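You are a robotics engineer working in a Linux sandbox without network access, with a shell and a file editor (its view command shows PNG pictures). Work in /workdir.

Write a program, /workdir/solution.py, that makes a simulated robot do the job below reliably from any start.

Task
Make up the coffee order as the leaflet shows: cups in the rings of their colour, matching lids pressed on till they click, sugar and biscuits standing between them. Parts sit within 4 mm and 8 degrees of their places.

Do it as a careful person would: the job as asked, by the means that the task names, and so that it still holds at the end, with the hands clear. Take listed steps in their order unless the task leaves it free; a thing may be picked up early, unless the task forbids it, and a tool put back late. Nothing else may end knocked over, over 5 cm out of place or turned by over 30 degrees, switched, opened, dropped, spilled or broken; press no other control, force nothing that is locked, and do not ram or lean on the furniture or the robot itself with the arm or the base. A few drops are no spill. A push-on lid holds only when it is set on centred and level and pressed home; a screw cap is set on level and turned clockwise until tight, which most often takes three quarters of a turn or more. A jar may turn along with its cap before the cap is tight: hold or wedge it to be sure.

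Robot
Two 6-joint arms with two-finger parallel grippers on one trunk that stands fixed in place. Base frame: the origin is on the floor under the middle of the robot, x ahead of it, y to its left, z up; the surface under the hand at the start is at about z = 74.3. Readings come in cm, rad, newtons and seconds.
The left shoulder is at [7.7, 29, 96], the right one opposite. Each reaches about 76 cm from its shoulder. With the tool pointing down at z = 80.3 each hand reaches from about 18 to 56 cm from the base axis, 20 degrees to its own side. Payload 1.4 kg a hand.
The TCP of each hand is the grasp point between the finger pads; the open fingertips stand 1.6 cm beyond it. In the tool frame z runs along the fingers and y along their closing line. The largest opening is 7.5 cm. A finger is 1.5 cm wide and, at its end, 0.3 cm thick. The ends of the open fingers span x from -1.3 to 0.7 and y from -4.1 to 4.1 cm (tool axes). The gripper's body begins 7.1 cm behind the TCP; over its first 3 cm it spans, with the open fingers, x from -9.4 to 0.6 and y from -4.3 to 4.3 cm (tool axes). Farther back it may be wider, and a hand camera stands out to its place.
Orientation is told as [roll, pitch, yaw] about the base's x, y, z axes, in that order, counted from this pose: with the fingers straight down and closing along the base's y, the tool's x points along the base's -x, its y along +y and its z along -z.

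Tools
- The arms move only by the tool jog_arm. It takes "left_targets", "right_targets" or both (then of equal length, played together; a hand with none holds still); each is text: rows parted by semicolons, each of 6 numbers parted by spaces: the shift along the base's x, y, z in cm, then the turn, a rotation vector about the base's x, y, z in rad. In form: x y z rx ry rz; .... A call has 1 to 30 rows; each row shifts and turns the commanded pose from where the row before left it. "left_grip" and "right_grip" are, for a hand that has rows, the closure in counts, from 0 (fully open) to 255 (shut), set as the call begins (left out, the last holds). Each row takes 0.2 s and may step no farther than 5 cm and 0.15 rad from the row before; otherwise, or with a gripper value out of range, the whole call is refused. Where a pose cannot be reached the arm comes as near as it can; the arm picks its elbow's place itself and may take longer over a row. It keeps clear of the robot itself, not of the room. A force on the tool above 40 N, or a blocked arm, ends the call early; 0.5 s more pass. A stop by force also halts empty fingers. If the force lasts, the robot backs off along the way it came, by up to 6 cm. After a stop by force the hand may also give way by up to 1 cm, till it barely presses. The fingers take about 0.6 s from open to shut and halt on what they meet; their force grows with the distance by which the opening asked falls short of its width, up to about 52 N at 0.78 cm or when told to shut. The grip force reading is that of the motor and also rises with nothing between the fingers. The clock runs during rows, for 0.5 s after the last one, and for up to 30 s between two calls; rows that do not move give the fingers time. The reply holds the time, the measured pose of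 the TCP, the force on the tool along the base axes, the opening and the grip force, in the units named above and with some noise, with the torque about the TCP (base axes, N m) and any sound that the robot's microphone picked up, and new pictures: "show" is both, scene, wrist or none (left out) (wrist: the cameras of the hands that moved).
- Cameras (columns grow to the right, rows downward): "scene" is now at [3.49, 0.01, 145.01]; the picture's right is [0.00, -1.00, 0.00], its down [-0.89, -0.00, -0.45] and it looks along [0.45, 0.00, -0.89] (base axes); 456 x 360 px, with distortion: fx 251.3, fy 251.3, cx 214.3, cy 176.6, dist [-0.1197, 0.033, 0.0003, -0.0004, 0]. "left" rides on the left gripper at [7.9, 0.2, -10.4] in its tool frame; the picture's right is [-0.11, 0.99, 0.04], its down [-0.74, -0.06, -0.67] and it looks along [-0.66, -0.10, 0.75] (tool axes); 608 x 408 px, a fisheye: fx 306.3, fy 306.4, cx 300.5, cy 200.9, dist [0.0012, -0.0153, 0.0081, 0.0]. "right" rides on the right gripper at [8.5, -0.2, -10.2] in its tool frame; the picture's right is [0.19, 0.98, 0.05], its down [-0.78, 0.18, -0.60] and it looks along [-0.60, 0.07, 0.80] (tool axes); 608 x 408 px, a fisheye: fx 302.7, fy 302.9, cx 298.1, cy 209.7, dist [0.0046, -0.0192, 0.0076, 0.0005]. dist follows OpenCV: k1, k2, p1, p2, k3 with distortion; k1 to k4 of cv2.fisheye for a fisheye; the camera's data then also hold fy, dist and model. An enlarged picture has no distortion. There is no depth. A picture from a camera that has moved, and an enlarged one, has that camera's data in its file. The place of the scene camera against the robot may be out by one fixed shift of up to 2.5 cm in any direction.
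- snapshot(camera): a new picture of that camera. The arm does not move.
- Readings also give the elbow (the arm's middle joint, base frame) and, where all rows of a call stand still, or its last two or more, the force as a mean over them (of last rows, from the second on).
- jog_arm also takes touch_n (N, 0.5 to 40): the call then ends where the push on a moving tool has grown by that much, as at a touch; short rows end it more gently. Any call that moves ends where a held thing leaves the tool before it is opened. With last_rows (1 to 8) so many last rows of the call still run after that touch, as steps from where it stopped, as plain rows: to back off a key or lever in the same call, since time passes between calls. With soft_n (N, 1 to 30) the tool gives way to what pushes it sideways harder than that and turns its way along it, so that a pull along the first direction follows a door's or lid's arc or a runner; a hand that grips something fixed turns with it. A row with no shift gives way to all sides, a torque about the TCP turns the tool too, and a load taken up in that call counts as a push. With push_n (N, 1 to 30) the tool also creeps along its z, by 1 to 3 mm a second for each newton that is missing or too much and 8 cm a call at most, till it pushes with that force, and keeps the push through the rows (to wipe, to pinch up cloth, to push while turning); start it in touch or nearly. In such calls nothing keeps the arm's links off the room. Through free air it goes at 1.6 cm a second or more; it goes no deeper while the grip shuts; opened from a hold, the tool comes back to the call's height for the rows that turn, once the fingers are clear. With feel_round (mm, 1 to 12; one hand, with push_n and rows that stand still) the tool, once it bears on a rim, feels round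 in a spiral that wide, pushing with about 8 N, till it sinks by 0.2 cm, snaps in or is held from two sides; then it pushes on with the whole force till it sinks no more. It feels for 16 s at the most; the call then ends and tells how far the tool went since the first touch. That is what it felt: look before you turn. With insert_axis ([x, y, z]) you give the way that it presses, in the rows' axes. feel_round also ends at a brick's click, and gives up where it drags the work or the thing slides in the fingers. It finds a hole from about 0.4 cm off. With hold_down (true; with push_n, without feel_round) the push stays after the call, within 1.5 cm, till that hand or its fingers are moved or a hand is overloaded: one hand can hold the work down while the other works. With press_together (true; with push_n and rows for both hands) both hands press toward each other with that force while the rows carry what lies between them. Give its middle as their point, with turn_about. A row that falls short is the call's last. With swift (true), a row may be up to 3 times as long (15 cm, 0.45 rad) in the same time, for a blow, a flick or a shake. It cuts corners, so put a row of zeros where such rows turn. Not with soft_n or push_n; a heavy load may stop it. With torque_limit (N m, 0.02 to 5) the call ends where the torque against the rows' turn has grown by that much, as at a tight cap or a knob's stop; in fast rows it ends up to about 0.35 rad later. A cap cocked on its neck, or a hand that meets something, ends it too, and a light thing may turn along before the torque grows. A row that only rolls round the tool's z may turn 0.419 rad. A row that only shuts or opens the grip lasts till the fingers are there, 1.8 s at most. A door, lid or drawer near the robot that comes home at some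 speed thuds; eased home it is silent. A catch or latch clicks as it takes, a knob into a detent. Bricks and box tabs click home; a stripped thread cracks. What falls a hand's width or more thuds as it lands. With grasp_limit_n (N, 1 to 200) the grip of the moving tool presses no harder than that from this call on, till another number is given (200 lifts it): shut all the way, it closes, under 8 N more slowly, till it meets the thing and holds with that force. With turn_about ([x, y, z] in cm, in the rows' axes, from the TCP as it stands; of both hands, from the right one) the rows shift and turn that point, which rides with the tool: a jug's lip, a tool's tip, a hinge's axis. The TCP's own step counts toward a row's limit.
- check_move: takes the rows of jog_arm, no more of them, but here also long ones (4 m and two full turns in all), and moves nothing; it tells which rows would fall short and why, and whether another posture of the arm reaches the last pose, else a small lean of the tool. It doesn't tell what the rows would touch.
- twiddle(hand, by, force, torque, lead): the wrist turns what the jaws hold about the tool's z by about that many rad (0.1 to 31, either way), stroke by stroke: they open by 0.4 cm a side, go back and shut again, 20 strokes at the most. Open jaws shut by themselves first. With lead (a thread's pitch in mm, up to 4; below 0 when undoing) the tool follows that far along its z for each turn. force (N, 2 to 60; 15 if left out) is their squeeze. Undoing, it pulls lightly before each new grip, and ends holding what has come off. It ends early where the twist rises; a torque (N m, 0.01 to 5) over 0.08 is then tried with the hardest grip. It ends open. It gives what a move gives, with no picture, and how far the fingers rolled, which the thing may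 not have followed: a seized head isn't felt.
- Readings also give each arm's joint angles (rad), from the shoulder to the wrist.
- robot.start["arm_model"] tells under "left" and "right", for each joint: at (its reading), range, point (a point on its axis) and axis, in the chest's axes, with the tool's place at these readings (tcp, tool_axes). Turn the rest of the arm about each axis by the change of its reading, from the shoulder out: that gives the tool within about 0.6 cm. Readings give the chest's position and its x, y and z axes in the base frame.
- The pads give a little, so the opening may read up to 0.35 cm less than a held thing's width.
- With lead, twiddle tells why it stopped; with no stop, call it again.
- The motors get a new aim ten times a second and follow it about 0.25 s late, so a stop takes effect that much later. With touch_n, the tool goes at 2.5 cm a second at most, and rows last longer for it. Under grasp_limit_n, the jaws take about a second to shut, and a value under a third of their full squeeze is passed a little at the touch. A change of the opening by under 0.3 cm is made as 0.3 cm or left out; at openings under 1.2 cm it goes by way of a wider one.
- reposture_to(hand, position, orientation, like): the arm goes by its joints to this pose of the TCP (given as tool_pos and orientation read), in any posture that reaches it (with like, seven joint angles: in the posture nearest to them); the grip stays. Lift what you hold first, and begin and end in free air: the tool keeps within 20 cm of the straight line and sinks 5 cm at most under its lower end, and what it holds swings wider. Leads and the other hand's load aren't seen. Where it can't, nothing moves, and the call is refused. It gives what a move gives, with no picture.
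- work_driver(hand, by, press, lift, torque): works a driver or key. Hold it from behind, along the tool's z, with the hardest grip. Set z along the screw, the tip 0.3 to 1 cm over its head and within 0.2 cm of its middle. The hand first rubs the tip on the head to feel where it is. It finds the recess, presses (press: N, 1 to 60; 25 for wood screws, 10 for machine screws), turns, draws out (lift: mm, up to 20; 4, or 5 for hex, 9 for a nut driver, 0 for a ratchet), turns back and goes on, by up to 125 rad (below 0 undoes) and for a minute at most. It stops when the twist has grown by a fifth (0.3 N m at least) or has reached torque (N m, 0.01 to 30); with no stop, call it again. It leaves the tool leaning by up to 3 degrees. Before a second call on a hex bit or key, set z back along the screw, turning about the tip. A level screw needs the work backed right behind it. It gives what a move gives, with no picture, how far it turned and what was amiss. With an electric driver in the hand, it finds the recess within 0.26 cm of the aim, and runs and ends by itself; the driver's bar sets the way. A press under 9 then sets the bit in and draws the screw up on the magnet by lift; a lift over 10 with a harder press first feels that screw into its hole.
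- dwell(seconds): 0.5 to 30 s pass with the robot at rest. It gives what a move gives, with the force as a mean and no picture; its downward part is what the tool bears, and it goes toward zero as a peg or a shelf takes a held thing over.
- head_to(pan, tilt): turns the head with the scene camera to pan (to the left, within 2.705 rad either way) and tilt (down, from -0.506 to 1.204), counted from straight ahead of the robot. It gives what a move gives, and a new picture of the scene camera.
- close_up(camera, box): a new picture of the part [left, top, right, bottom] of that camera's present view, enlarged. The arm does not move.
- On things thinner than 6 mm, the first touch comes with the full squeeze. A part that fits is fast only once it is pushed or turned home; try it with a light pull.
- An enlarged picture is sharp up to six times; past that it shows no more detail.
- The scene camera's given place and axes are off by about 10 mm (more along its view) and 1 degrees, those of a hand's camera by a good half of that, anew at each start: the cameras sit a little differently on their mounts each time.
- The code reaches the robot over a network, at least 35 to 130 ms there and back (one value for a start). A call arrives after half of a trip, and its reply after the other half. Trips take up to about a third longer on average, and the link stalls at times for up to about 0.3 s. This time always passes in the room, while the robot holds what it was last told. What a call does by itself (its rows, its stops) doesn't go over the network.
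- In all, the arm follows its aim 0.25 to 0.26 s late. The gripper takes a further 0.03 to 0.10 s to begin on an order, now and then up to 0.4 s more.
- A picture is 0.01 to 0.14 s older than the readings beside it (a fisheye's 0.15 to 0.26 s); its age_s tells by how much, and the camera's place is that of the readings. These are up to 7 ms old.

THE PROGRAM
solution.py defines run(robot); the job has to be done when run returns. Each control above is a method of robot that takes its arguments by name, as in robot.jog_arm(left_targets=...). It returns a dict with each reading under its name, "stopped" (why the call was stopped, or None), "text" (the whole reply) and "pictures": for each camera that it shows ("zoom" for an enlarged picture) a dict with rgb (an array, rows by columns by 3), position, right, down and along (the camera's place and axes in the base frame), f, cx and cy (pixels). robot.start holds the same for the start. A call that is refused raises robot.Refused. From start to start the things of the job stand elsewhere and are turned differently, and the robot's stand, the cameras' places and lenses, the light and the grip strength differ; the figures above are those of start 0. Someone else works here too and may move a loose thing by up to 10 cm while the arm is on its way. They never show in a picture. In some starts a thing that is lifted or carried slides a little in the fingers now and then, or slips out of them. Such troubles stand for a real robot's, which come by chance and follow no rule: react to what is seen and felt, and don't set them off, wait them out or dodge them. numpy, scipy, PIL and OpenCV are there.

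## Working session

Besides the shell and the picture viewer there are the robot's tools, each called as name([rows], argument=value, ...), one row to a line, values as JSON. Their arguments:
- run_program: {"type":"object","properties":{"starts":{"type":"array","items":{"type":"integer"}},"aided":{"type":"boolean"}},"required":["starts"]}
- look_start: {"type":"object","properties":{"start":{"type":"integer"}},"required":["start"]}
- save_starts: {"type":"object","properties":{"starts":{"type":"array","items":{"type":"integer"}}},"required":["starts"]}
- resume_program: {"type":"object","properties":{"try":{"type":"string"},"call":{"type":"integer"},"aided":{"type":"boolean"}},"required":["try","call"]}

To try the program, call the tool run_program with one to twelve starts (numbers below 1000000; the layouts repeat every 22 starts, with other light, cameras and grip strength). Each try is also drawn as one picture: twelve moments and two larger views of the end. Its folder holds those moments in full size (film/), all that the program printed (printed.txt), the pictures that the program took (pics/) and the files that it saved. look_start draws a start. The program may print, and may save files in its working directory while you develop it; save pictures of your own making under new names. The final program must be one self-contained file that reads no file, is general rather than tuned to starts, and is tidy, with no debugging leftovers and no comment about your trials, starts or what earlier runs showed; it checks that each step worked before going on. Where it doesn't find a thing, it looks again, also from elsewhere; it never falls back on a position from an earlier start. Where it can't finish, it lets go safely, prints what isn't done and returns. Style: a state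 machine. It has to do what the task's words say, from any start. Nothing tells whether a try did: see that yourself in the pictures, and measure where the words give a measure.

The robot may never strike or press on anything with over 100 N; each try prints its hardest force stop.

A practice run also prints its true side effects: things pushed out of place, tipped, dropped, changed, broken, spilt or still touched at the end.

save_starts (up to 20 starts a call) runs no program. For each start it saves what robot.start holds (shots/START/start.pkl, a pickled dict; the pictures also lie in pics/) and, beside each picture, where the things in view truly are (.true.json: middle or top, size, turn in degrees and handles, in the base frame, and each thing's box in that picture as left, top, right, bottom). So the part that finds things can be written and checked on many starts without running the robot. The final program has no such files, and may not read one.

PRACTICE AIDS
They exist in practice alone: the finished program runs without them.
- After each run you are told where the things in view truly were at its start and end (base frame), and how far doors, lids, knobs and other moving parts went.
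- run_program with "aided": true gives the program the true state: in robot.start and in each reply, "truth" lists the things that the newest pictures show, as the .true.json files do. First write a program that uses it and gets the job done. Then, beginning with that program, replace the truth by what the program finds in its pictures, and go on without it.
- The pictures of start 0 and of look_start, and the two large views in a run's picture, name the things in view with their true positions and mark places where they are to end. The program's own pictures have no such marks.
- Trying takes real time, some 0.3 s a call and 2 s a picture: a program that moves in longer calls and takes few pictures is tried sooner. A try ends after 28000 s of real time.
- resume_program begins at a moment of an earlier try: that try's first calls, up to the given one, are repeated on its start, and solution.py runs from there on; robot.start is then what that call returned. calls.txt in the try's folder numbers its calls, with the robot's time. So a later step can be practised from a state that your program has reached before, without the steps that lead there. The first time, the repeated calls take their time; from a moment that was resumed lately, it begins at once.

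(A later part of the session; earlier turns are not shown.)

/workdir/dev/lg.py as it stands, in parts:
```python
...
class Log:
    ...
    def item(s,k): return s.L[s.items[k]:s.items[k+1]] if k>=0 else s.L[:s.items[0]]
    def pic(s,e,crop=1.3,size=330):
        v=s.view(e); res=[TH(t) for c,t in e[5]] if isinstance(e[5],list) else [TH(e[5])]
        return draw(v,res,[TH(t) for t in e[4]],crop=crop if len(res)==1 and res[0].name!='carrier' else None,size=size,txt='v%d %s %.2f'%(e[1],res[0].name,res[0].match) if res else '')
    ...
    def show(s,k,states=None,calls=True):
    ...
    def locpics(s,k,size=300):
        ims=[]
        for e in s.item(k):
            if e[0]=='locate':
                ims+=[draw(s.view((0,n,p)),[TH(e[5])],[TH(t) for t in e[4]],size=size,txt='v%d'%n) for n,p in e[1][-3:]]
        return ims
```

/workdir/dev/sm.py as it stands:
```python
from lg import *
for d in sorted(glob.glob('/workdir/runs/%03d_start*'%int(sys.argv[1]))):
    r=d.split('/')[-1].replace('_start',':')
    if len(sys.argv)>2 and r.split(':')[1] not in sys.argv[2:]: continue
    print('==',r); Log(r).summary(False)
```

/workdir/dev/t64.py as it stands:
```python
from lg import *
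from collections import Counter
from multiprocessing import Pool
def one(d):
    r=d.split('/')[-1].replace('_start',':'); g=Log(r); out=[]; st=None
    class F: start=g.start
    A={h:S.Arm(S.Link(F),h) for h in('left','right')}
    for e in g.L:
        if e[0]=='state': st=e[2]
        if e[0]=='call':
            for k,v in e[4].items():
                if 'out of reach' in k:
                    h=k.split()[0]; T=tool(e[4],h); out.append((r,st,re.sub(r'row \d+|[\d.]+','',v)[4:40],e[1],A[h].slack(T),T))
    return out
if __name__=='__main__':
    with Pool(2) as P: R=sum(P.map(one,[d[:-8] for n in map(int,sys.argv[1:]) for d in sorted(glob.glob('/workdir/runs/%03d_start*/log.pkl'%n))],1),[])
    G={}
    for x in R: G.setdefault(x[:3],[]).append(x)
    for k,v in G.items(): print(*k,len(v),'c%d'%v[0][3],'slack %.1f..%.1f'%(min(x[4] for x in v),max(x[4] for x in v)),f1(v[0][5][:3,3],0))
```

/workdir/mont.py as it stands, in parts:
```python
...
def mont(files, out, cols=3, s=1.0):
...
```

```bash
cd /workdir; cp -r parts parts_run22; cd dev; export OMP_NUM_THREADS=1; python3 sm.py 22 | cut -c1-220; python3 t64.py 22
```

```text
== 022:161
#1 c89 white cup r m1.8 t0 l15>15 agBt [(103, '7 (right hand): the held thing left the tool;')]  <m0.96 t0 [31 -16 77] T[31 -16 77]0>
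#5 c255 white lid r m2.0 t0 l20>20 agcmAImAAIRC  
#9 c461 sugar stick l m2.0 t0 l20>20 agcmATmATIRC  
#10 c546 sugar stick r m1.9 t0 l20>20 agcmAAATIRC  
== 022:176
== 022:179
#4 c218 black lid l m2.0 t0 l20>20 aB  
#10 c459 sugar stick r m1.3 t0 l38>38 agcmATmATmATIRC  
== 022:180
#1 c89 white cup l m1.8 t0 l25>25 aB  
#9 c413 sugar stick r m2.0 t0 l20>20 agcmATmATIRC  
== 022:181
#9 c490 sugar stick l m1.6 t0 l30>30 agcmAATmATmAATmATIRC  
== 022:182
== 022:183
#1 c90 white cup r m1.8 t0 l20>20 aB  
== 022:184
== 022:185
#2 c136 black cup l m2.0 t0 l20>20 aB  
== 022:95
#2 c134 black cup l m2.0 t0 l20>20 agcmAIRCt   <m0.84 t1 [41 0 77] T[41 1 77]0>
#3 c189 black cup r m2.0 t1 l21>20 agcmAIRCt   <m0.43 t180 [38 -0 80] T[41 0 77]0>
#4 c243 black cup l m1.2 t0 l0>0 agcmAAImAImAImAAImPcmAIR  
#5 c376 black cup l m1.6 t0 l10>10 agcmAAImPcmAIR [(404, '6 (left hand): the held thing left the tool; ')] 
#6 c439 black cup l m2.0 t0 l20>20 agcmAIRCso   <m0.44 t82 [36 9 83] T[41 9 77]0> <m0.85 t1 [41 -1 77] T[41 0 77]0>
#7 c513 black cup r m2.0 t1 l21>20 agBtso [(527, '13 (right hand): the held thing left the tool')]  <m0.43 t82 [40 -0 80] T[42 0 78]42> <m0.56 t136 [41 -0 78] T[42 0 78]42> <m0.58 t136 [40 -1 79] T[42 0 78]42> <m0.60 t13
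022:181 check the arm is stretched; short by  cm a 1 c327 slack 0.0..0.0 [51 14 88]
```

```bash
cd /workdir/dev; export OMP_NUM_THREADS=1; python3 -c "
from lg import *
g=Log('22:95'); ims=[]
for k in (2,3):
    g.show(k,states=['insert','release','check']); I=g.item(k); j=[i for i,e in enumerate(I) if e[0]=='state' and e[2]=='check'][0]
    ims+=[g.pic(e,crop=1.5,size=400) for e in I[j:] if e[0]=='fit'][:3]
    ims+=g.locpics(k,400)[:1]
mont(ims,'/workdir/v/a.png',4)
"|cut -c1-150
```

```text
#2 call 134 black cup left merit 2.0 lean 20 at [35.9 19.8] hd -24 -> [40.8 0.1] hd -46
-- insert
164 [-0.27 -0.23 -0.48]  -> [40.81 0.08 8.48] F [0 -0 -0] w5.95 g13 T[41.3 0.6 79.5]1 
165 [0.00 -0.01 -0.50]  -> [40.79 0.12 7.89] F [1 0 -1] w5.95 g13 T[41.3 0.6 78.9]1 
166 [0.00 -0.01 -0.50]  -> [40.75 0.17 7.38] F [0 0 -1] w5.95 g12 T[41.2 0.7 78.4]1 
167 [0.00 -0.01 -0.50]  -> [40.82 0.08 6.98] F [-1 -0 0] w5.95 g13 T[41.3 0.6 78.0]0 
168 [0.00 -0.01 -0.50]  -> [40.84 0.08 6.33] F [-0 0 -0] w5.95 g13 T[41.4 0.6 77.4]1 
169 [0.00 -0.00 -0.25]  -> [40.86 0.07 6.18] F [0 1 -0] w5.95 g13 T[41.4 0.5 77.2]1 
170 [0.00 -0.00 -0.15]  -> [40.86 0.07 6.13] F [-1 1 0] w5.95 g12 T[41.4 0.5 77.2]1 
-- release
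171 [0.00 0.00 0.00] {'grip': 0} -> [40.97 -0.02 6.12] F [-0 0 0] w7.50 g0 T[41.4 0.6 77.2]0 
172 [0.32 0.20 5.57]  -> [41.15 -0.03 11.09] F [1 1 -1] w7.50 g0 T[41.4 0.6 77.2]0 
-- check
     v68 carrier m0.96 n94 d[0.13 -0.12 -0.01] r[-0.0 -0.0 -0.0] at [33.15 4.10 -0.01]
     v69 carrier m0.97 n68 d[0.03 -0.00 0.00] r[-0.0 -0.0 -0.0] at [33.18 4.10 -0.01]
     v69 black cup m0.74 n34 d[0.10 -0.29 -0.33] r[0.2 0.4 -0.0] at [41.19 -0.46 0.06]
175 [0.00 0.04 2.91]  -> [41.16 0.02 14.12] F [-1 -0 -0] w7.50 g0 T[41.4 0.6 77.2]0 
#3 call 189 black cup right merit 2.0 lean 21 at [40.9 -0.1] hd 37 -> [40.8 -0.2] hd 38
-- insert
219 [-0.03 0.02 -0.45]  -> [40.65 -0.36 8.36] F [-1 -1 0] w5.98 g14 T[41.2 0.3 79.8]1 
220 [-0.00 0.00 -0.50]  -> [40.65 -0.33 7.98] F [-0 -1 -1] w5.98 g14 T[41.2 0.4 79.4]1 
221 [-0.00 0.00 -0.50]  -> [40.54 -0.44 7.43] F [0 0 -0] w5.98 g14 T[41.1 0.3 78.8]1 
222 [-0.00 0.00 -0.50]  -> [40.61 -0.37 6.87] F [0 1 -0] w5.98 g14 T[41.2 0.3 78.3]1 
223 [-0.00 0.00 -0.50]  -> [40.57 -0.36 6.45] F [0 -0 -1] w5.98 g14 T[41.2 0.3 77.9]1 
224 [-0.00 0.00 -0.48]  -> [40.65 -0.37 6.01] F [0 -0 -0] w5.98 g14 T[41.2 0.3 77.4]1 
-- release
225 [0.00 0.00 0.00] {'grip': 0} -> [40.73 -0.27 5.95] F [1 0 1] w7.49 g0 T[41.2 0.4 77.2]0 
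226 [0.29 -0.10 5.57]  -> [40.90 -0.33 10.90] F [0 1 -0] w7.49 g0 T[41.2 0.4 77.2]0 
-- check
     v90 carrier m0.94 n189 d[0.14 -0.08 0.02] r[0.1 -0.1 -0.2] at [33.16 4.13 0.02]
     v91 carrier m0.96 n92 d[0.00 0.04 0.00] r[0.0 -0.0 -0.0] at [33.16 4.17 0.02]
     v91 black cup m0.67 n31 d[0.02 0.14 -0.36] r[-0.4 0.3 0.0] at [41.11 -0.03 0.08]
229 [0.04 -0.05 3.12]  -> [40.94 -0.37 14.12] F [0 0 -1] w7.49 g0 T[41.2 0.4 77.2]0 
```

View /workdir/v/a.png

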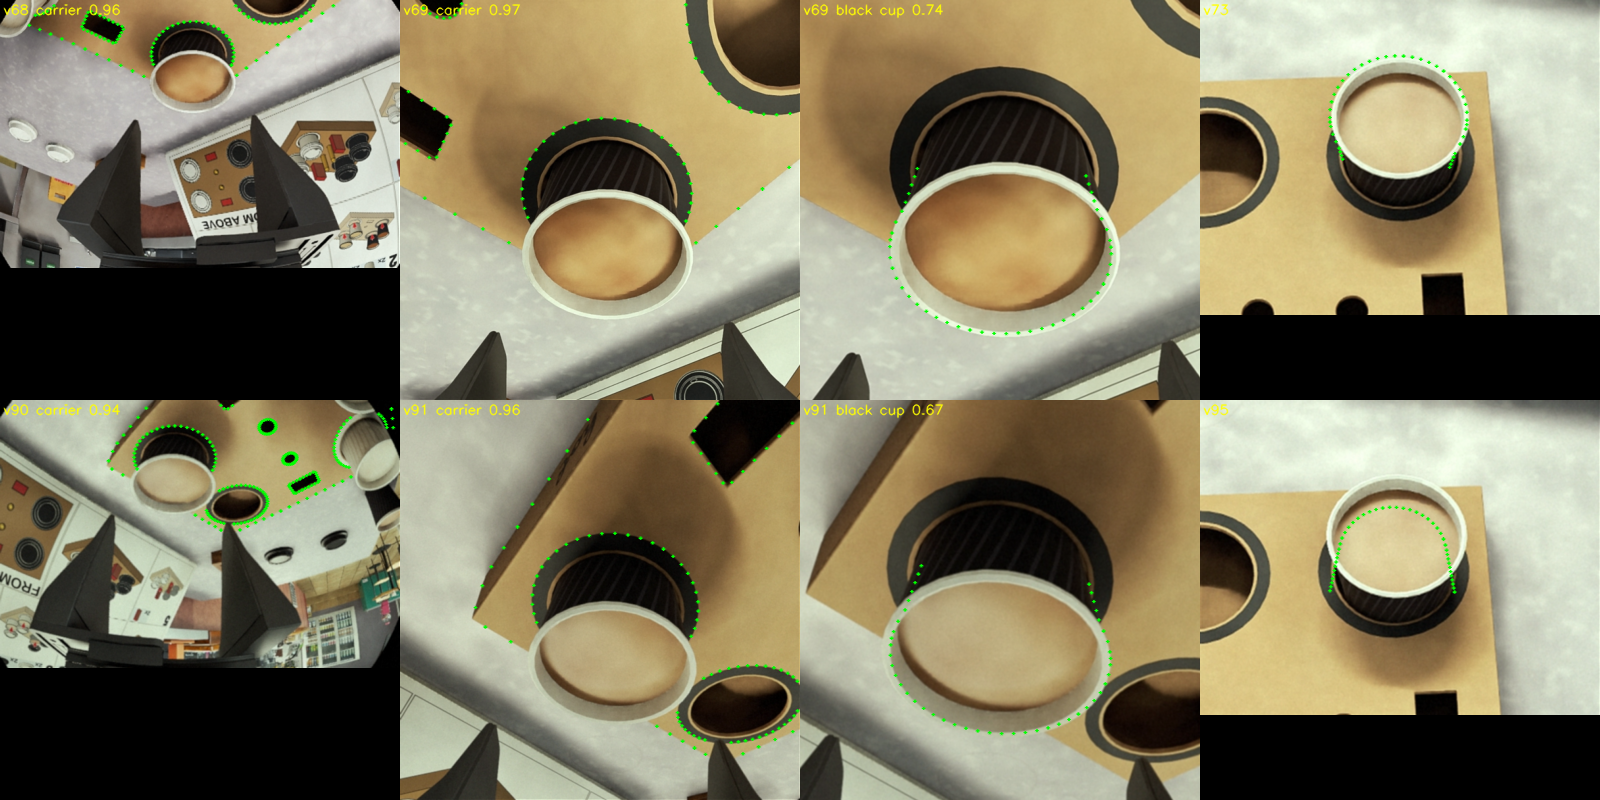

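```bash
cd /workdir && ls && wc -l parts/*.py && cat parts/6_job.py
```

```text
dev
mk.sh
mont.py
parts
parts_run17
parts_run19
parts_run20b
parts_run22
parts_run9
pics
runs
shots
solution.py
start0
v
  158 parts/1_base.py
  594 parts/2_shapes.py
  354 parts/3_arm.py
  269 parts/4_plan.py
  151 parts/5_scene.py
  562 parts/6_job.py
 2088 total
# ---------------------------------------------------------------- the job

TABLE_GUESS = 74.0
# Where a hand looks at the carrier from: its offset from it, on its own side, lean and swerve.
LOOKOUTS = [((-14, 12, 23), 10, 0), ((-8, 30, 17), 20, 17), ((6, 30, 17), 25, 0),
            ((2, 16, 15), 25, 17), ((-8, 7, 14), 25, -17), ((-12, -4, 15), 25, 0),
            ((-6, 5, 21), 5, 17)]
# Where a part that caught on the rim of its seat is aimed next, in the tool's heading.
PECKS = 0.2 * np.array([(0, 0, 0), (0, 0, 0), (1, 0, 0), (-1, 0, 0), (0, 1, 0), (0, -1, 0)])
AIM_HEIGHTS = np.array([5.6, 3.4, 2.1, 1.5, 0.9, 0.3])
MOST_OFF, MOST_TILT = 0.4, 8 * DEG
MOST_ATTEMPTS = 12
LID_FORCE = 31


class State(Enum):
    CALIBRATE = auto()
    SURVEY = auto()
    SEARCH = auto()
    COMB = auto()
    CHOOSE = auto()
    APPROACH = auto()
    GRASP = auto()
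    CARRY = auto()
    MEASURE = auto()
    AIM = auto()
    THREAD = auto()
    INSERT = auto()
    RELEASE = auto()
    CHECK = auto()
    HAND_OVER = auto()
    PUT_BACK = auto()
    BACK_OFF = auto()
    TRACE = auto()
    REVIEW = auto()
    FINISH = auto()
    DONE = auto()


HOLDING = (State.CARRY, State.MEASURE, State.AIM, State.THREAD, State.INSERT, State.HAND_OVER)
AT_WORK = (State.APPROACH, State.GRASP, *HOLDING, State.RELEASE, State.CHECK)
SEARCHING = (State.SEARCH, State.COMB, State.TRACE)


class Job:
    """The state machine: each state has a method of its name, which gives the next state."""

    def __init__(self, robot):
        self.link = Link(robot)
        self.head = Head(self.link)
        self.arms = [Arm(self.link, name) for name in ("left", "right")]
        self.scene = None
        self.plan = None
        self.offer = None           # the plan of a hand that holds the part out to the other
        self.gripped = None         # the part as the fingers took it, in the tool's axes
        self.held = None            # the same as it was last seen
        self.watcher_offset = None  # from the frame of the watching hand to that of the other
        self.attempts = Counter()   # by the name of the part
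        self.visits = Counter()     # of each state since the plan was made

    def run(self):
        state = State.CALIBRATE
        while state is not State.DONE:
            self.visits[state] += 1
            try:
                state = getattr(self, state.name.lower())()
            except Slipped:
                state = State.BACK_OFF
            except (self.link.robot.Refused, ValueError, cv2.error) as trouble:
                print(f"{state.name} could not go on: {trouble}")
                state = self.after_trouble(state)
        seats = self.scene.seats if self.scene else seats_of_the_order()
        undone = [seat.name for seat in seats if not seat.part]
        print("Not done: " + ", ".join(undone) if undone else "The order is made up.")

    def after_trouble(self, state):
        """The state that follows a refused call or a picture that can't be measured."""
        if state in HOLDING and (self.plan.seat or self.plan.hands_over):
            return State.PUT_BACK
        if state in AT_WORK:
            return State.BACK_OFF
        if state in SEARCHING:
            return State.SURVEY
        return State.DONE if state is State.FINISH else State.FINISH

    # helpers

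    def planner(self):
        return Planner(self.arms, self.scene.carrier, self.scene.things())

    def screens(self):
        others = [thing for thing in self.scene.things() if thing is not self.plan.part]
        return self.hands() + others

    def hands(self):
        return [part for arm in self.arms for part in arm.parts()]

    def park(self):
        self.watcher_offset = None
        for arm in self.arms:
            arm.park()

    def sight_carrier(self, arm, calibration):
        """Look at the carrier from each lookout; tells from how many it was found."""
        count = 0
        for offset, lean, swerve in LOOKOUTS:
            middle = calibration.carrier.position
            place = middle + np.multiply(offset, (1, arm.side, 1))
            arm.face(place, bearing(middle - place) + arm.side * swerve * DEG, lean)
            if arm.fingertips_match < 0.85:
                arm.find_fingertips()
            view = arm.look()
            found = find_carrier(view, calibration.carrier, 7, np.array([-5, 0, 5]) * DEG,
                                 arm.parts())
            if found.match > 0.55:
                calibration.add(arm, view, found)
                calibration.solve()
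                count += 1
        arm.park()
        return count

    def look_round(self, place):
        """Enlarged pictures of the place from the head, and from two sides with the nearer hand."""
        arm, box = self.arms[int(place[1] < 0)], place + lattice((-6, 6), (-6, 6), (-3, 5))
        views = [self.head.look(box)]
        for swerve in (-0.8, 0.8):
            arm.face(place, bearing(place - arm.shoulder) + swerve, 10, point=(-3, 0, 17))
            views.append(arm.look(box))
        arm.park()
        return views

    def follow(self, part, changes, lost_at):
        """Look for a fallen part where the table has changed, first near where it was lost."""
        changes = sorted(changes, key=lambda c: (5 + norm(c[1][:2] - lost_at)) / min(c[0], 8))
        leads = [(place, [change]) for area, place, change in changes if area > 1]
        for place, views in leads[:3] + [(np.r_[lost_at, self.scene.table + 3], [])]:
            views += self.look_round(place)
            if self.scene.add_stray(locate(views, part, place, self.scene.things())):
                break

    def open_seats(self):
        """The seats of the leaflet's first step that is neither done nor given up."""
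        seats = [seat for seat in self.scene.seats
                 if seat.is_ready() and self.attempts[seat.name] < MOST_ATTEMPTS]
        return [seat for seat in seats if seat.kind == seats[0].kind]

    def see_held(self):
        """The part as it hangs in the fingers; it may have slid along their faces."""
        views, screens, tool = self.look_at(self.hanging()), self.screens(), self.plan.arm.pose()
        part, handling = self.gripped.moved(tool), HANDLING[self.held.kind]
        yaw = part.kind == "biscuit"
        doubt, faces = doubts(0.3, 0.2, handling.sway, yaw), tool[:3, [2, 0, 1]]
        found = fit(views, part, doubt, screens)
        slid = seek(views, part, handling.slide, doubts(0.3, 0.3, 4, yaw), screens, faces,
                    depths=(-0.15, 0, 0.15), angles=np.arange(-24, 25, 4) * DEG)
        if slid.match > found.match + 0.08 and slid.seen > found.seen:
            found = slid
        return best_match([found, fit(views, self.hanging(), doubt, screens, window=0.12)])

    def grip_feels_right(self):
        width, felt = self.plan.grip.width, self.plan.arm.width()
        return (0.1 if self.plan.part.kind == "stick" else width - 0.45) < felt < width + 0.45

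    def if_held(self, found, state):
        """Take over how the part was found in the fingers; gives the state if it's well held."""
        if found.match > (FAIR_MATCH if self.grip_feels_right() else GOOD_MATCH):
            self.held = found.moved(inv(self.plan.arm.pose()))
        elif not self.grip_feels_right() and self.plan.seat:
            return State.PUT_BACK
        return state

    def see_loose(self, part):
        """The part under the open hand. Its height at rest is known better than it is seen."""
        arm, screens = self.plan.arm, self.screens()
        if not part.stands() and part.kind not in SLIM:
            view = arm.look_at(part, 2.0)
            return seek(view, part, 2.0, doubts(0.7, 0.7, 2, 2), screens, view.pose[:3, :3])
        part = part.moved(frame(position=(self.plan.part.position - part.position) * UP))
        yaw = 10 * (part.kind == "biscuit" or not part.stands())
        return seek(arm.look_at(part, 1.5), part, 1.5, doubts(1, 0.06, 0, yaw), screens)

    def watcher(self):
        return next(arm for arm in self.arms if arm is not self.plan.arm)

    def look_at(self, part):
        """Enlarged pictures of the part from the hand at work and, if it watches, the other."""
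        views = [self.plan.arm.look_at(part, 2.0)]
        if self.watcher_offset is not None:
            views.append(self.watcher().look_at(part, 2.5))
            views[1].pose = self.watcher_offset @ views[1].pose
        return views

    def hanging(self):
        return self.held.moved(self.plan.arm.pose())

    def see_by_seat(self, part, carrier, doubt):
        """Measure the part in pictures that are set right by the carrier's marks next to it."""
        views, screens = self.look_at(part), self.hands() + self.scene.seated(carrier)
        for view in views:
            seen = fit(view, carrier, doubts(0.3, 0), screens + [part], window=0.5)
            view.pose = shifted(view.pose, carrier.position - seen.position)
        return fit(views, part, doubt, screens + [carrier], window=0.5)

    def see_print(self):
        views = self.look_at(self.hanging())
        return [print_of(view, self.hanging(), self.screens()) for view in views]

    def see_seat(self, carrier):
        """Find the goal anew from the carrier in the hand's picture; gives the carrier as seen."""
        if self.plan.seat:
            arm = self.plan.arm
            view = arm.look()
            screens = arm.parts() + [self.hanging()] + self.scene.seated(carrier)
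            known = self.scene.carrier
            level = replace(known, pose=frame(known.pose[:3, :3], carrier.position))
            found = fit(view, level, doubts(0.4, 0.3, 0.5, 0.7), screens, window=0.7)
            carrier = found if found.match > FAIR_MATCH else carrier
            self.plan.goal = self.plan.seat.pose(carrier)
        return carrier

    def tool_goal(self, height):
        """The tool's pose that holds the part as it is to stand, at this height over its goal."""
        goal = self.plan.goal
        twist = yaw_of(inv(goal) @ self.plan.release @ self.held.pose)
        if self.held.kind == "biscuit":
            twist -= wrapped(twist, np.pi)
        return shifted(goal @ upright((0, 0, 0), twist), height * UP) @ inv(self.held.pose)

    def foot(self):
        return put(self.plan.arm.pose(), self.held.position)

    def rim(self):
        """The height of the seat's rim over the goal."""
        return HANDLING[self.held.kind].depth * self.held.scale if self.plan.seat else 0.0

    def over_rim(self):
        return self.foot()[2] - self.plan.goal[2, 3] - self.rim()

    def lift(self):
        """Take the held part straight up to the height of travel."""
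        arm = self.plan.arm
        for _ in range(3):
            goal = self.planner().raised(arm.pose(), norm(self.held.position))
            if goal[2, 3] > arm.pose()[2, 3] + 0.5:
                arm.edge_to(goal)

    def balk(self):
        """The hand doesn't get to the part in this stance; another is to be tried."""
        self.plan.arm.balks.append(self.plan.grasp)
        return State.BACK_OFF

    def withdraw(self):
        arm = self.plan.arm
        arm.edge_by(max(0, self.scene.table + 14 - arm.pose()[2, 3]) * UP)

    # the states

    def calibrate(self):
        """Learn the errors of the arms and the cameras from many looks at the carrier."""
        self.park()
        self.head.turn_to(0.0, 1.05 - 0.05 * self.visits[State.CALIBRATE])
        guess = Thing("carrier", upright((42, 0, TABLE_GUESS)))
        found = find_carrier(self.head.lens, guess, 24, np.arange(0, 360, 6) * DEG)
        view = self.head.look(found.position + CARRIER_BOX)
        found = fit(view, found, doubts(2, 2, 4, 4))
        if found.match > FAIR_MATCH:
            eye = view.pose[:3, 3]
            scale = (eye[2] - TABLE_GUESS) / (eye[2] - found.position[2])
            pose = upright(eye + scale * (found.position - eye), yaw_of(found.pose))
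            calibration = Calibration(Thing("carrier", pose, scale))
            calibration.add(self.head, view, found)
            sightings = min([self.sight_carrier(arm, calibration) for arm in self.arms])
            if sightings >= 4 and calibration.solve() < 4 * self.visits[State.CALIBRATE]:
                self.scene = Scene(calibration.carrier)
                self.scene.find_leaflet(self.head.look())
                return State.SURVEY
        for owner in [self.head] + self.arms:
            owner.errors = np.zeros_like(owner.errors)
        return State.CALIBRATE if self.visits[State.CALIBRATE] < 3 else State.FINISH

    def survey(self):
        """With the arms out of the way, find the carrier and all that stands round it."""
        scene = self.scene
        self.park()
        scene.look_over(self.head)
        scene.loose = list(scene.strays)
        scene.take_stock(scene.overviews, farthest=63)
        scene.outset = scene.outset or (scene.overviews, list(scene.loose))
        return State.CHOOSE

    def search(self):
        """A part of this step hasn't been found: look for it from the hands."""
        for arm in self.arms:
            views = []
            for x, y, heading in ((26, 34, 0.5), (32, 26, 0.0), (28, 16, -0.5)):
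                arm.face((x, y * arm.side, self.scene.table + 24), heading * arm.side, 0)
                views.append(arm.look())
            arm.park()
            self.scene.take_stock(views, farthest=70)
        return State.CHOOSE

    def comb(self):
        """A part is still missing: look wherever the table has changed since the outset."""
        scene = self.scene
        before, loose = scene.outset
        known = loose + scene.loose + scene.seated(scene.carrier)
        for name in dict.fromkeys(seat.name for seat in self.open_seats()):
            if scene.missing(name):
                self.follow(Thing(name, np.eye(4), scene.carrier.scale),
                            scene.changes(before, known), scene.carrier.position[:2])
        return State.CHOOSE

    def choose(self):
        """Pick the next move of this step: that of a fallen part first, then the hardest."""
        scene, seats = self.scene, self.open_seats()
        if not seats:
            return State.REVIEW
        names = dict.fromkeys(seat.name for seat in seats)
        plans = [self.planner().first_move(parts, named(seats, name)) for name in names
                 if (parts := named(scene.strays, name) or named(scene.loose, name))]
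        plans = [plan for plan in plans if plan.merit > 0]
        if plans:
            self.plan = min(plans, key=lambda plan: (plan.part not in scene.strays, plan.merit))
            self.held = None
            self.attempts[self.plan.part.name] += 1
            self.visits.clear()
            return State.APPROACH
        for state in (State.SEARCH, State.COMB):
            if not self.visits[state]:
                return state
        self.attempts.update(dict.fromkeys(names, MOST_ATTEMPTS))
        self.visits.clear()
        return State.CHOOSE

    def approach(self):
        """Come down over the part with open fingers, steering by pictures of it."""
        plan, arm, part, up = self.plan, self.plan.arm, self.plan.part, self.plan.way_up()
        to_top = (part.corners() @ up).max() - (put(plan.grasp, FINGER_ENDS) @ up).min()
        near = shifted(plan.grasp, (to_top + 3.5) * up)
        over = self.planner().raised(shifted(near, 3 * up), 4.6)
        if not (arm.move(over, width=plan.grip.opening) and arm.move(near, pace=2)):
            return self.balk()
        for height in (2.0, 1.0, 0.4):
            found = self.see_loose(part)
            if found.match < FAIR_MATCH:
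                self.scene.mistaken.append(plan.part)
                return State.BACK_OFF
            part, plan.grasp = found, found.pose @ inv(part.pose) @ plan.grasp
            if not arm.edge_to(shifted(plan.grasp, (to_top + height) * plan.way_up())):
                return self.balk()
        if norm(np.cross(gap(plan.grasp, arm.pose())[:3], plan.way_up())) > 0.6:
            return self.balk()
        self.held = part.moved(inv(plan.grasp))
        return State.GRASP

    def grasp(self):
        """Go down round the part, shut the fingers on it and lift it."""
        plan, arm, kind, up = self.plan, self.plan.arm, self.held.kind, self.plan.way_up()
        depth = gap(arm.pose(), plan.grasp)[:3] @ up
        if arm.lower(depth, stride=1.0, give=0.5 if kind == "lid" else 0.9, up=up) > 0.4:
            return self.balk()
        self.held = self.held.moved(inv(arm.pose()) @ plan.grasp)
        self.held.pose[1, 3] = 0
        if kind == "stick":
            self.held.name = "held stick"
        self.gripped = self.held
        arm.grip(0, grasp_limit_n=HANDLING[kind].squeeze)
        if not self.grip_feels_right():
            return State.BACK_OFF
        arm.least_width = 0.1 if kind == "stick" else 0.6 * plan.grip.width
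        self.link.snaps = 0
        if self.offer:
            giver, self.offer = self.offer.arm, None
            giver.step_back()
        arm.edge_by(2.4 * UP, pace=0.4)
        self.lift()
        return self.if_held(self.see_held(), State.CARRY)

    def carry(self):
        """Take the part over everything else to above its goal."""
        plan, arm = self.plan, self.plan.arm
        self.lift()
        over = self.planner().raised(plan.release, norm(self.held.position))
        arm.edge_to(over, pace=2.5)
        if norm(gap(over, arm.pose())[:3]) > 2.5:
            if self.visits[State.CARRY] < 3:
                return State.CARRY
            if plan.seat or plan.hands_over:
                return State.PUT_BACK
        return State.MEASURE

    def measure(self):
        """See how the part hangs over its goal; the other hand helps to see a slim one."""
        scene, plan, watcher = self.scene, self.plan, self.watcher()
        self.watcher_offset = None
        if plan.seat and self.held.kind in SLIM:
            offset = np.array([-5.5, 19 * watcher.side, 26])
            watcher.face((*plan.goal[:2, 3], scene.table) + offset, bearing(-offset), 30)
            seen = scene.see_carrier(watcher, doubts(1, 1, 1, 3), self.hands() + [self.hanging()])
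            if norm(seen.corners() - scene.carrier.corners(), axis=1).max() > 2:
                scene.move_carrier(seen)
            if seen.match > FAIR_MATCH:
                self.watcher_offset = self.see_seat(scene.carrier).pose @ inv(seen.pose)
        return self.if_held(self.see_held(), State.HAND_OVER if plan.hands_over else State.AIM)

    def aim(self):
        """Come down to just over the rim of the seat, steering by pictures of the carrier."""
        plan, arm, carrier = self.plan, self.plan.arm, self.scene.carrier
        peck = PECKS[self.visits[State.INSERT] % len(PECKS)]
        aside = turn(bearing(plan.release[:3, 2]) * UP) @ peck
        for height in AIM_HEIGHTS[AIM_HEIGHTS < max(self.over_rim() - 0.4, 2.2)]:
            tool = shifted(self.tool_goal(self.rim() + height), aside)
            if height > 2.0:
                arm.edge_to(tool)
            else:
                arm.edge_by(put(tool, self.held.position) - self.foot())
            carrier = self.see_seat(carrier)
            if height == AIM_HEIGHTS[-3] and self.watcher_offset is not None:
                found = self.see_by_seat(self.hanging(), carrier, doubts(0.15, 0.1, 1))
                if found.match > FAIR_MATCH:
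                    self.held = found.moved(inv(arm.pose()))
                elif self.visits[State.AIM] < 3:
                    self.lift()
                    return State.MEASURE
        plan.goal = shifted(plan.goal, aside)
        miss = norm((self.foot() - plan.goal[:3, 3])[:2])
        if miss < HANDLING[self.held.kind].aim + 0.02 * self.visits[State.AIM] or not plan.seat:
            return State.THREAD if plan.seat and self.held.kind == "stick" else State.INSERT
        arm.edge_by(2.5 * UP)
        return State.AIM if self.visits[State.AIM] < 12 else State.PUT_BACK

    def thread(self):
        """Ease a stick into its hole. A catch on the rim isn't felt, but its print stays back."""
        arm, before = self.plan.arm, self.see_print()
        across = (self.plan.goal[:3, 3] - self.foot()) * (1, 1, 0)
        most_lag = 0.08 + 0.06 * max(0, self.visits[State.THREAD] - 3)
        for depth, shift in ((0.45, across), (0.8, 0), (1.15, 0)):
            arm.edge_by(shift - (self.over_rim() + depth) * UP)
            if print_lag(before, self.see_print()) > most_lag:
                self.lift()
                self.visits[State.AIM] = 0
                return State.MEASURE
        return State.INSERT

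    def insert(self):
        """Lower the part into its seat; a lid is pressed till it snaps."""
        plan, arm, kind = self.plan, self.plan.arm, self.held.kind
        if self.over_rim() > -0.1:
            arm.edge_by(put(plan.goal, (self.rim() - 0.2) * UP) - self.foot())
        depth = self.foot()[2] - plan.goal[2, 3] - (0.15 if kind == "stick" else 0.0)
        left = arm.lower(depth, stride=0.5, give=1.0)
        if kind == "biscuit" and left > 0.5:
            arm.wiggle(0.9)
            left = arm.lower(self.foot()[2] - plan.goal[2, 3], stride=0.5, give=0.6)
        home = left < 0.5 or not plan.seat
        if plan.seat and kind == "lid":
            if left < self.rim() + 0.3 and not self.link.snaps:
                arm.press(LID_FORCE)
            home = self.link.snaps > 0
        if home:
            return State.RELEASE
        arm.relax()
        self.lift()
        most = 2 if kind == "lid" else len(PECKS)
        return State.MEASURE if self.visits[State.INSERT] < most else State.PUT_BACK

    def release(self):
        """Let go and draw the hand up."""
        plan, arm = self.plan, self.plan.arm
        if self.held.kind == "lid" or not plan.seat:
            arm.relax()
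        easy_to_find = plan.part.kind not in SLIM and plan.goal[2, 3] < self.scene.table + 0.2
        plan.goal = arm.pose() @ self.held.pose
        arm.grip(plan.grip.opening)
        self.scene.forget(plan.part)
        arm.edge_by(5 * UP)
        if plan.seat:
            return State.CHECK
        self.withdraw()
        return State.SURVEY if easy_to_find else State.TRACE

    def check(self):
        """See whether the part sits in its seat; a lid has shown that by its snap."""
        plan, scene = self.plan, self.scene
        part = replace(plan.part, pose=plan.goal)
        screens = self.hands() + scene.seated(scene.carrier)
        carrier = fit(plan.arm.look(), scene.carrier, doubts(0.4, 0.3, 0.5, 0.7), screens + [part],
                      window=0.9)
        goal = plan.seat.pose(carrier)
        twist = upright((0, 0, 0), yaw_of(part.pose) - yaw_of(goal))
        found = part = replace(part, pose=goal @ twist)
        if part.kind != "lid":
            sway = HANDLING[part.kind].sway
            found = self.see_by_seat(part, carrier, doubts(0.2, 0.15, sway, part.kind == "biscuit"))
        off = norm((found.corners() - part.corners()).mean(axis=0))
        self.withdraw()
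        if found.match < FAIR_MATCH or off > MOST_OFF or tilt_of(found.pose) > MOST_TILT:
            return State.TRACE
        plan.seat.part = found.moved(inv(carrier.pose))
        return State.SURVEY

    def hand_over(self):
        """An upturned part is held out to the other hand, which takes it by its top."""
        part = self.hanging()
        planner = self.planner().with_swap(self.plan.part, part)
        planner.things += self.plan.arm.parts()
        plan = planner.move(part, planner.rests(part), [self.watcher()])
        if plan.merit <= 0:
            return State.PUT_BACK
        self.scene.forget(self.plan.part)
        self.offer, self.plan = self.plan, plan
        self.visits.clear()
        return State.APPROACH

    def put_back(self):
        """The part can't go on as it is held: take it to a free spot of the table."""
        self.plan.arm.balks.append(self.plan.release)
        self.plan = self.planner().way_out(self.plan)
        self.visits.clear()
        return State.CARRY

    def back_off(self):
        """The fingers hold nothing: open them, draw the hand up and begin this part again."""
        plan, arm = self.plan, self.plan.arm
        if self.offer:
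            self.plan, self.offer = self.offer, None
            self.gripped = self.held = plan.part.moved(inv(self.plan.arm.pose()))
            arm.step_back()
            return State.PUT_BACK
        arm.grip(max(plan.grip.opening, arm.width() + 0.7))
        self.withdraw()
        return State.TRACE if self.held or plan.part in self.scene.strays else State.SURVEY

    def trace(self):
        """Find where a part has got to that has left the fingers outside its seat."""
        scene, part, lost_at = self.scene, self.plan.part, self.plan.arm.pose()[:2, 3]
        self.park()
        scene.forget(part)
        before = scene.overviews
        scene.look_over(self.head)
        self.follow(part, scene.changes(before, [part]), lost_at)
        return State.SURVEY

    def review(self):
        """See whether the sticks and biscuits, which only stand in their seats, are still there."""
        scene = self.scene
        view = self.head.look(scene.carrier.position + CARRIER_BOX)
        for seat in scene.seats:
            if seat.part and seat.kind in SLIM and not scene.shows_seated([view], seat):
                place = seat.part.moved(scene.carrier.pose).middle()
                if not scene.shows_seated(self.look_round(place), seat):
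                    seat.part = None
        return State.SURVEY if self.open_seats() else State.FINISH

    def finish(self):
        """Take the hands clear."""
        self.park()
        return State.DONE


def run(robot):
    Job(robot).run()
```

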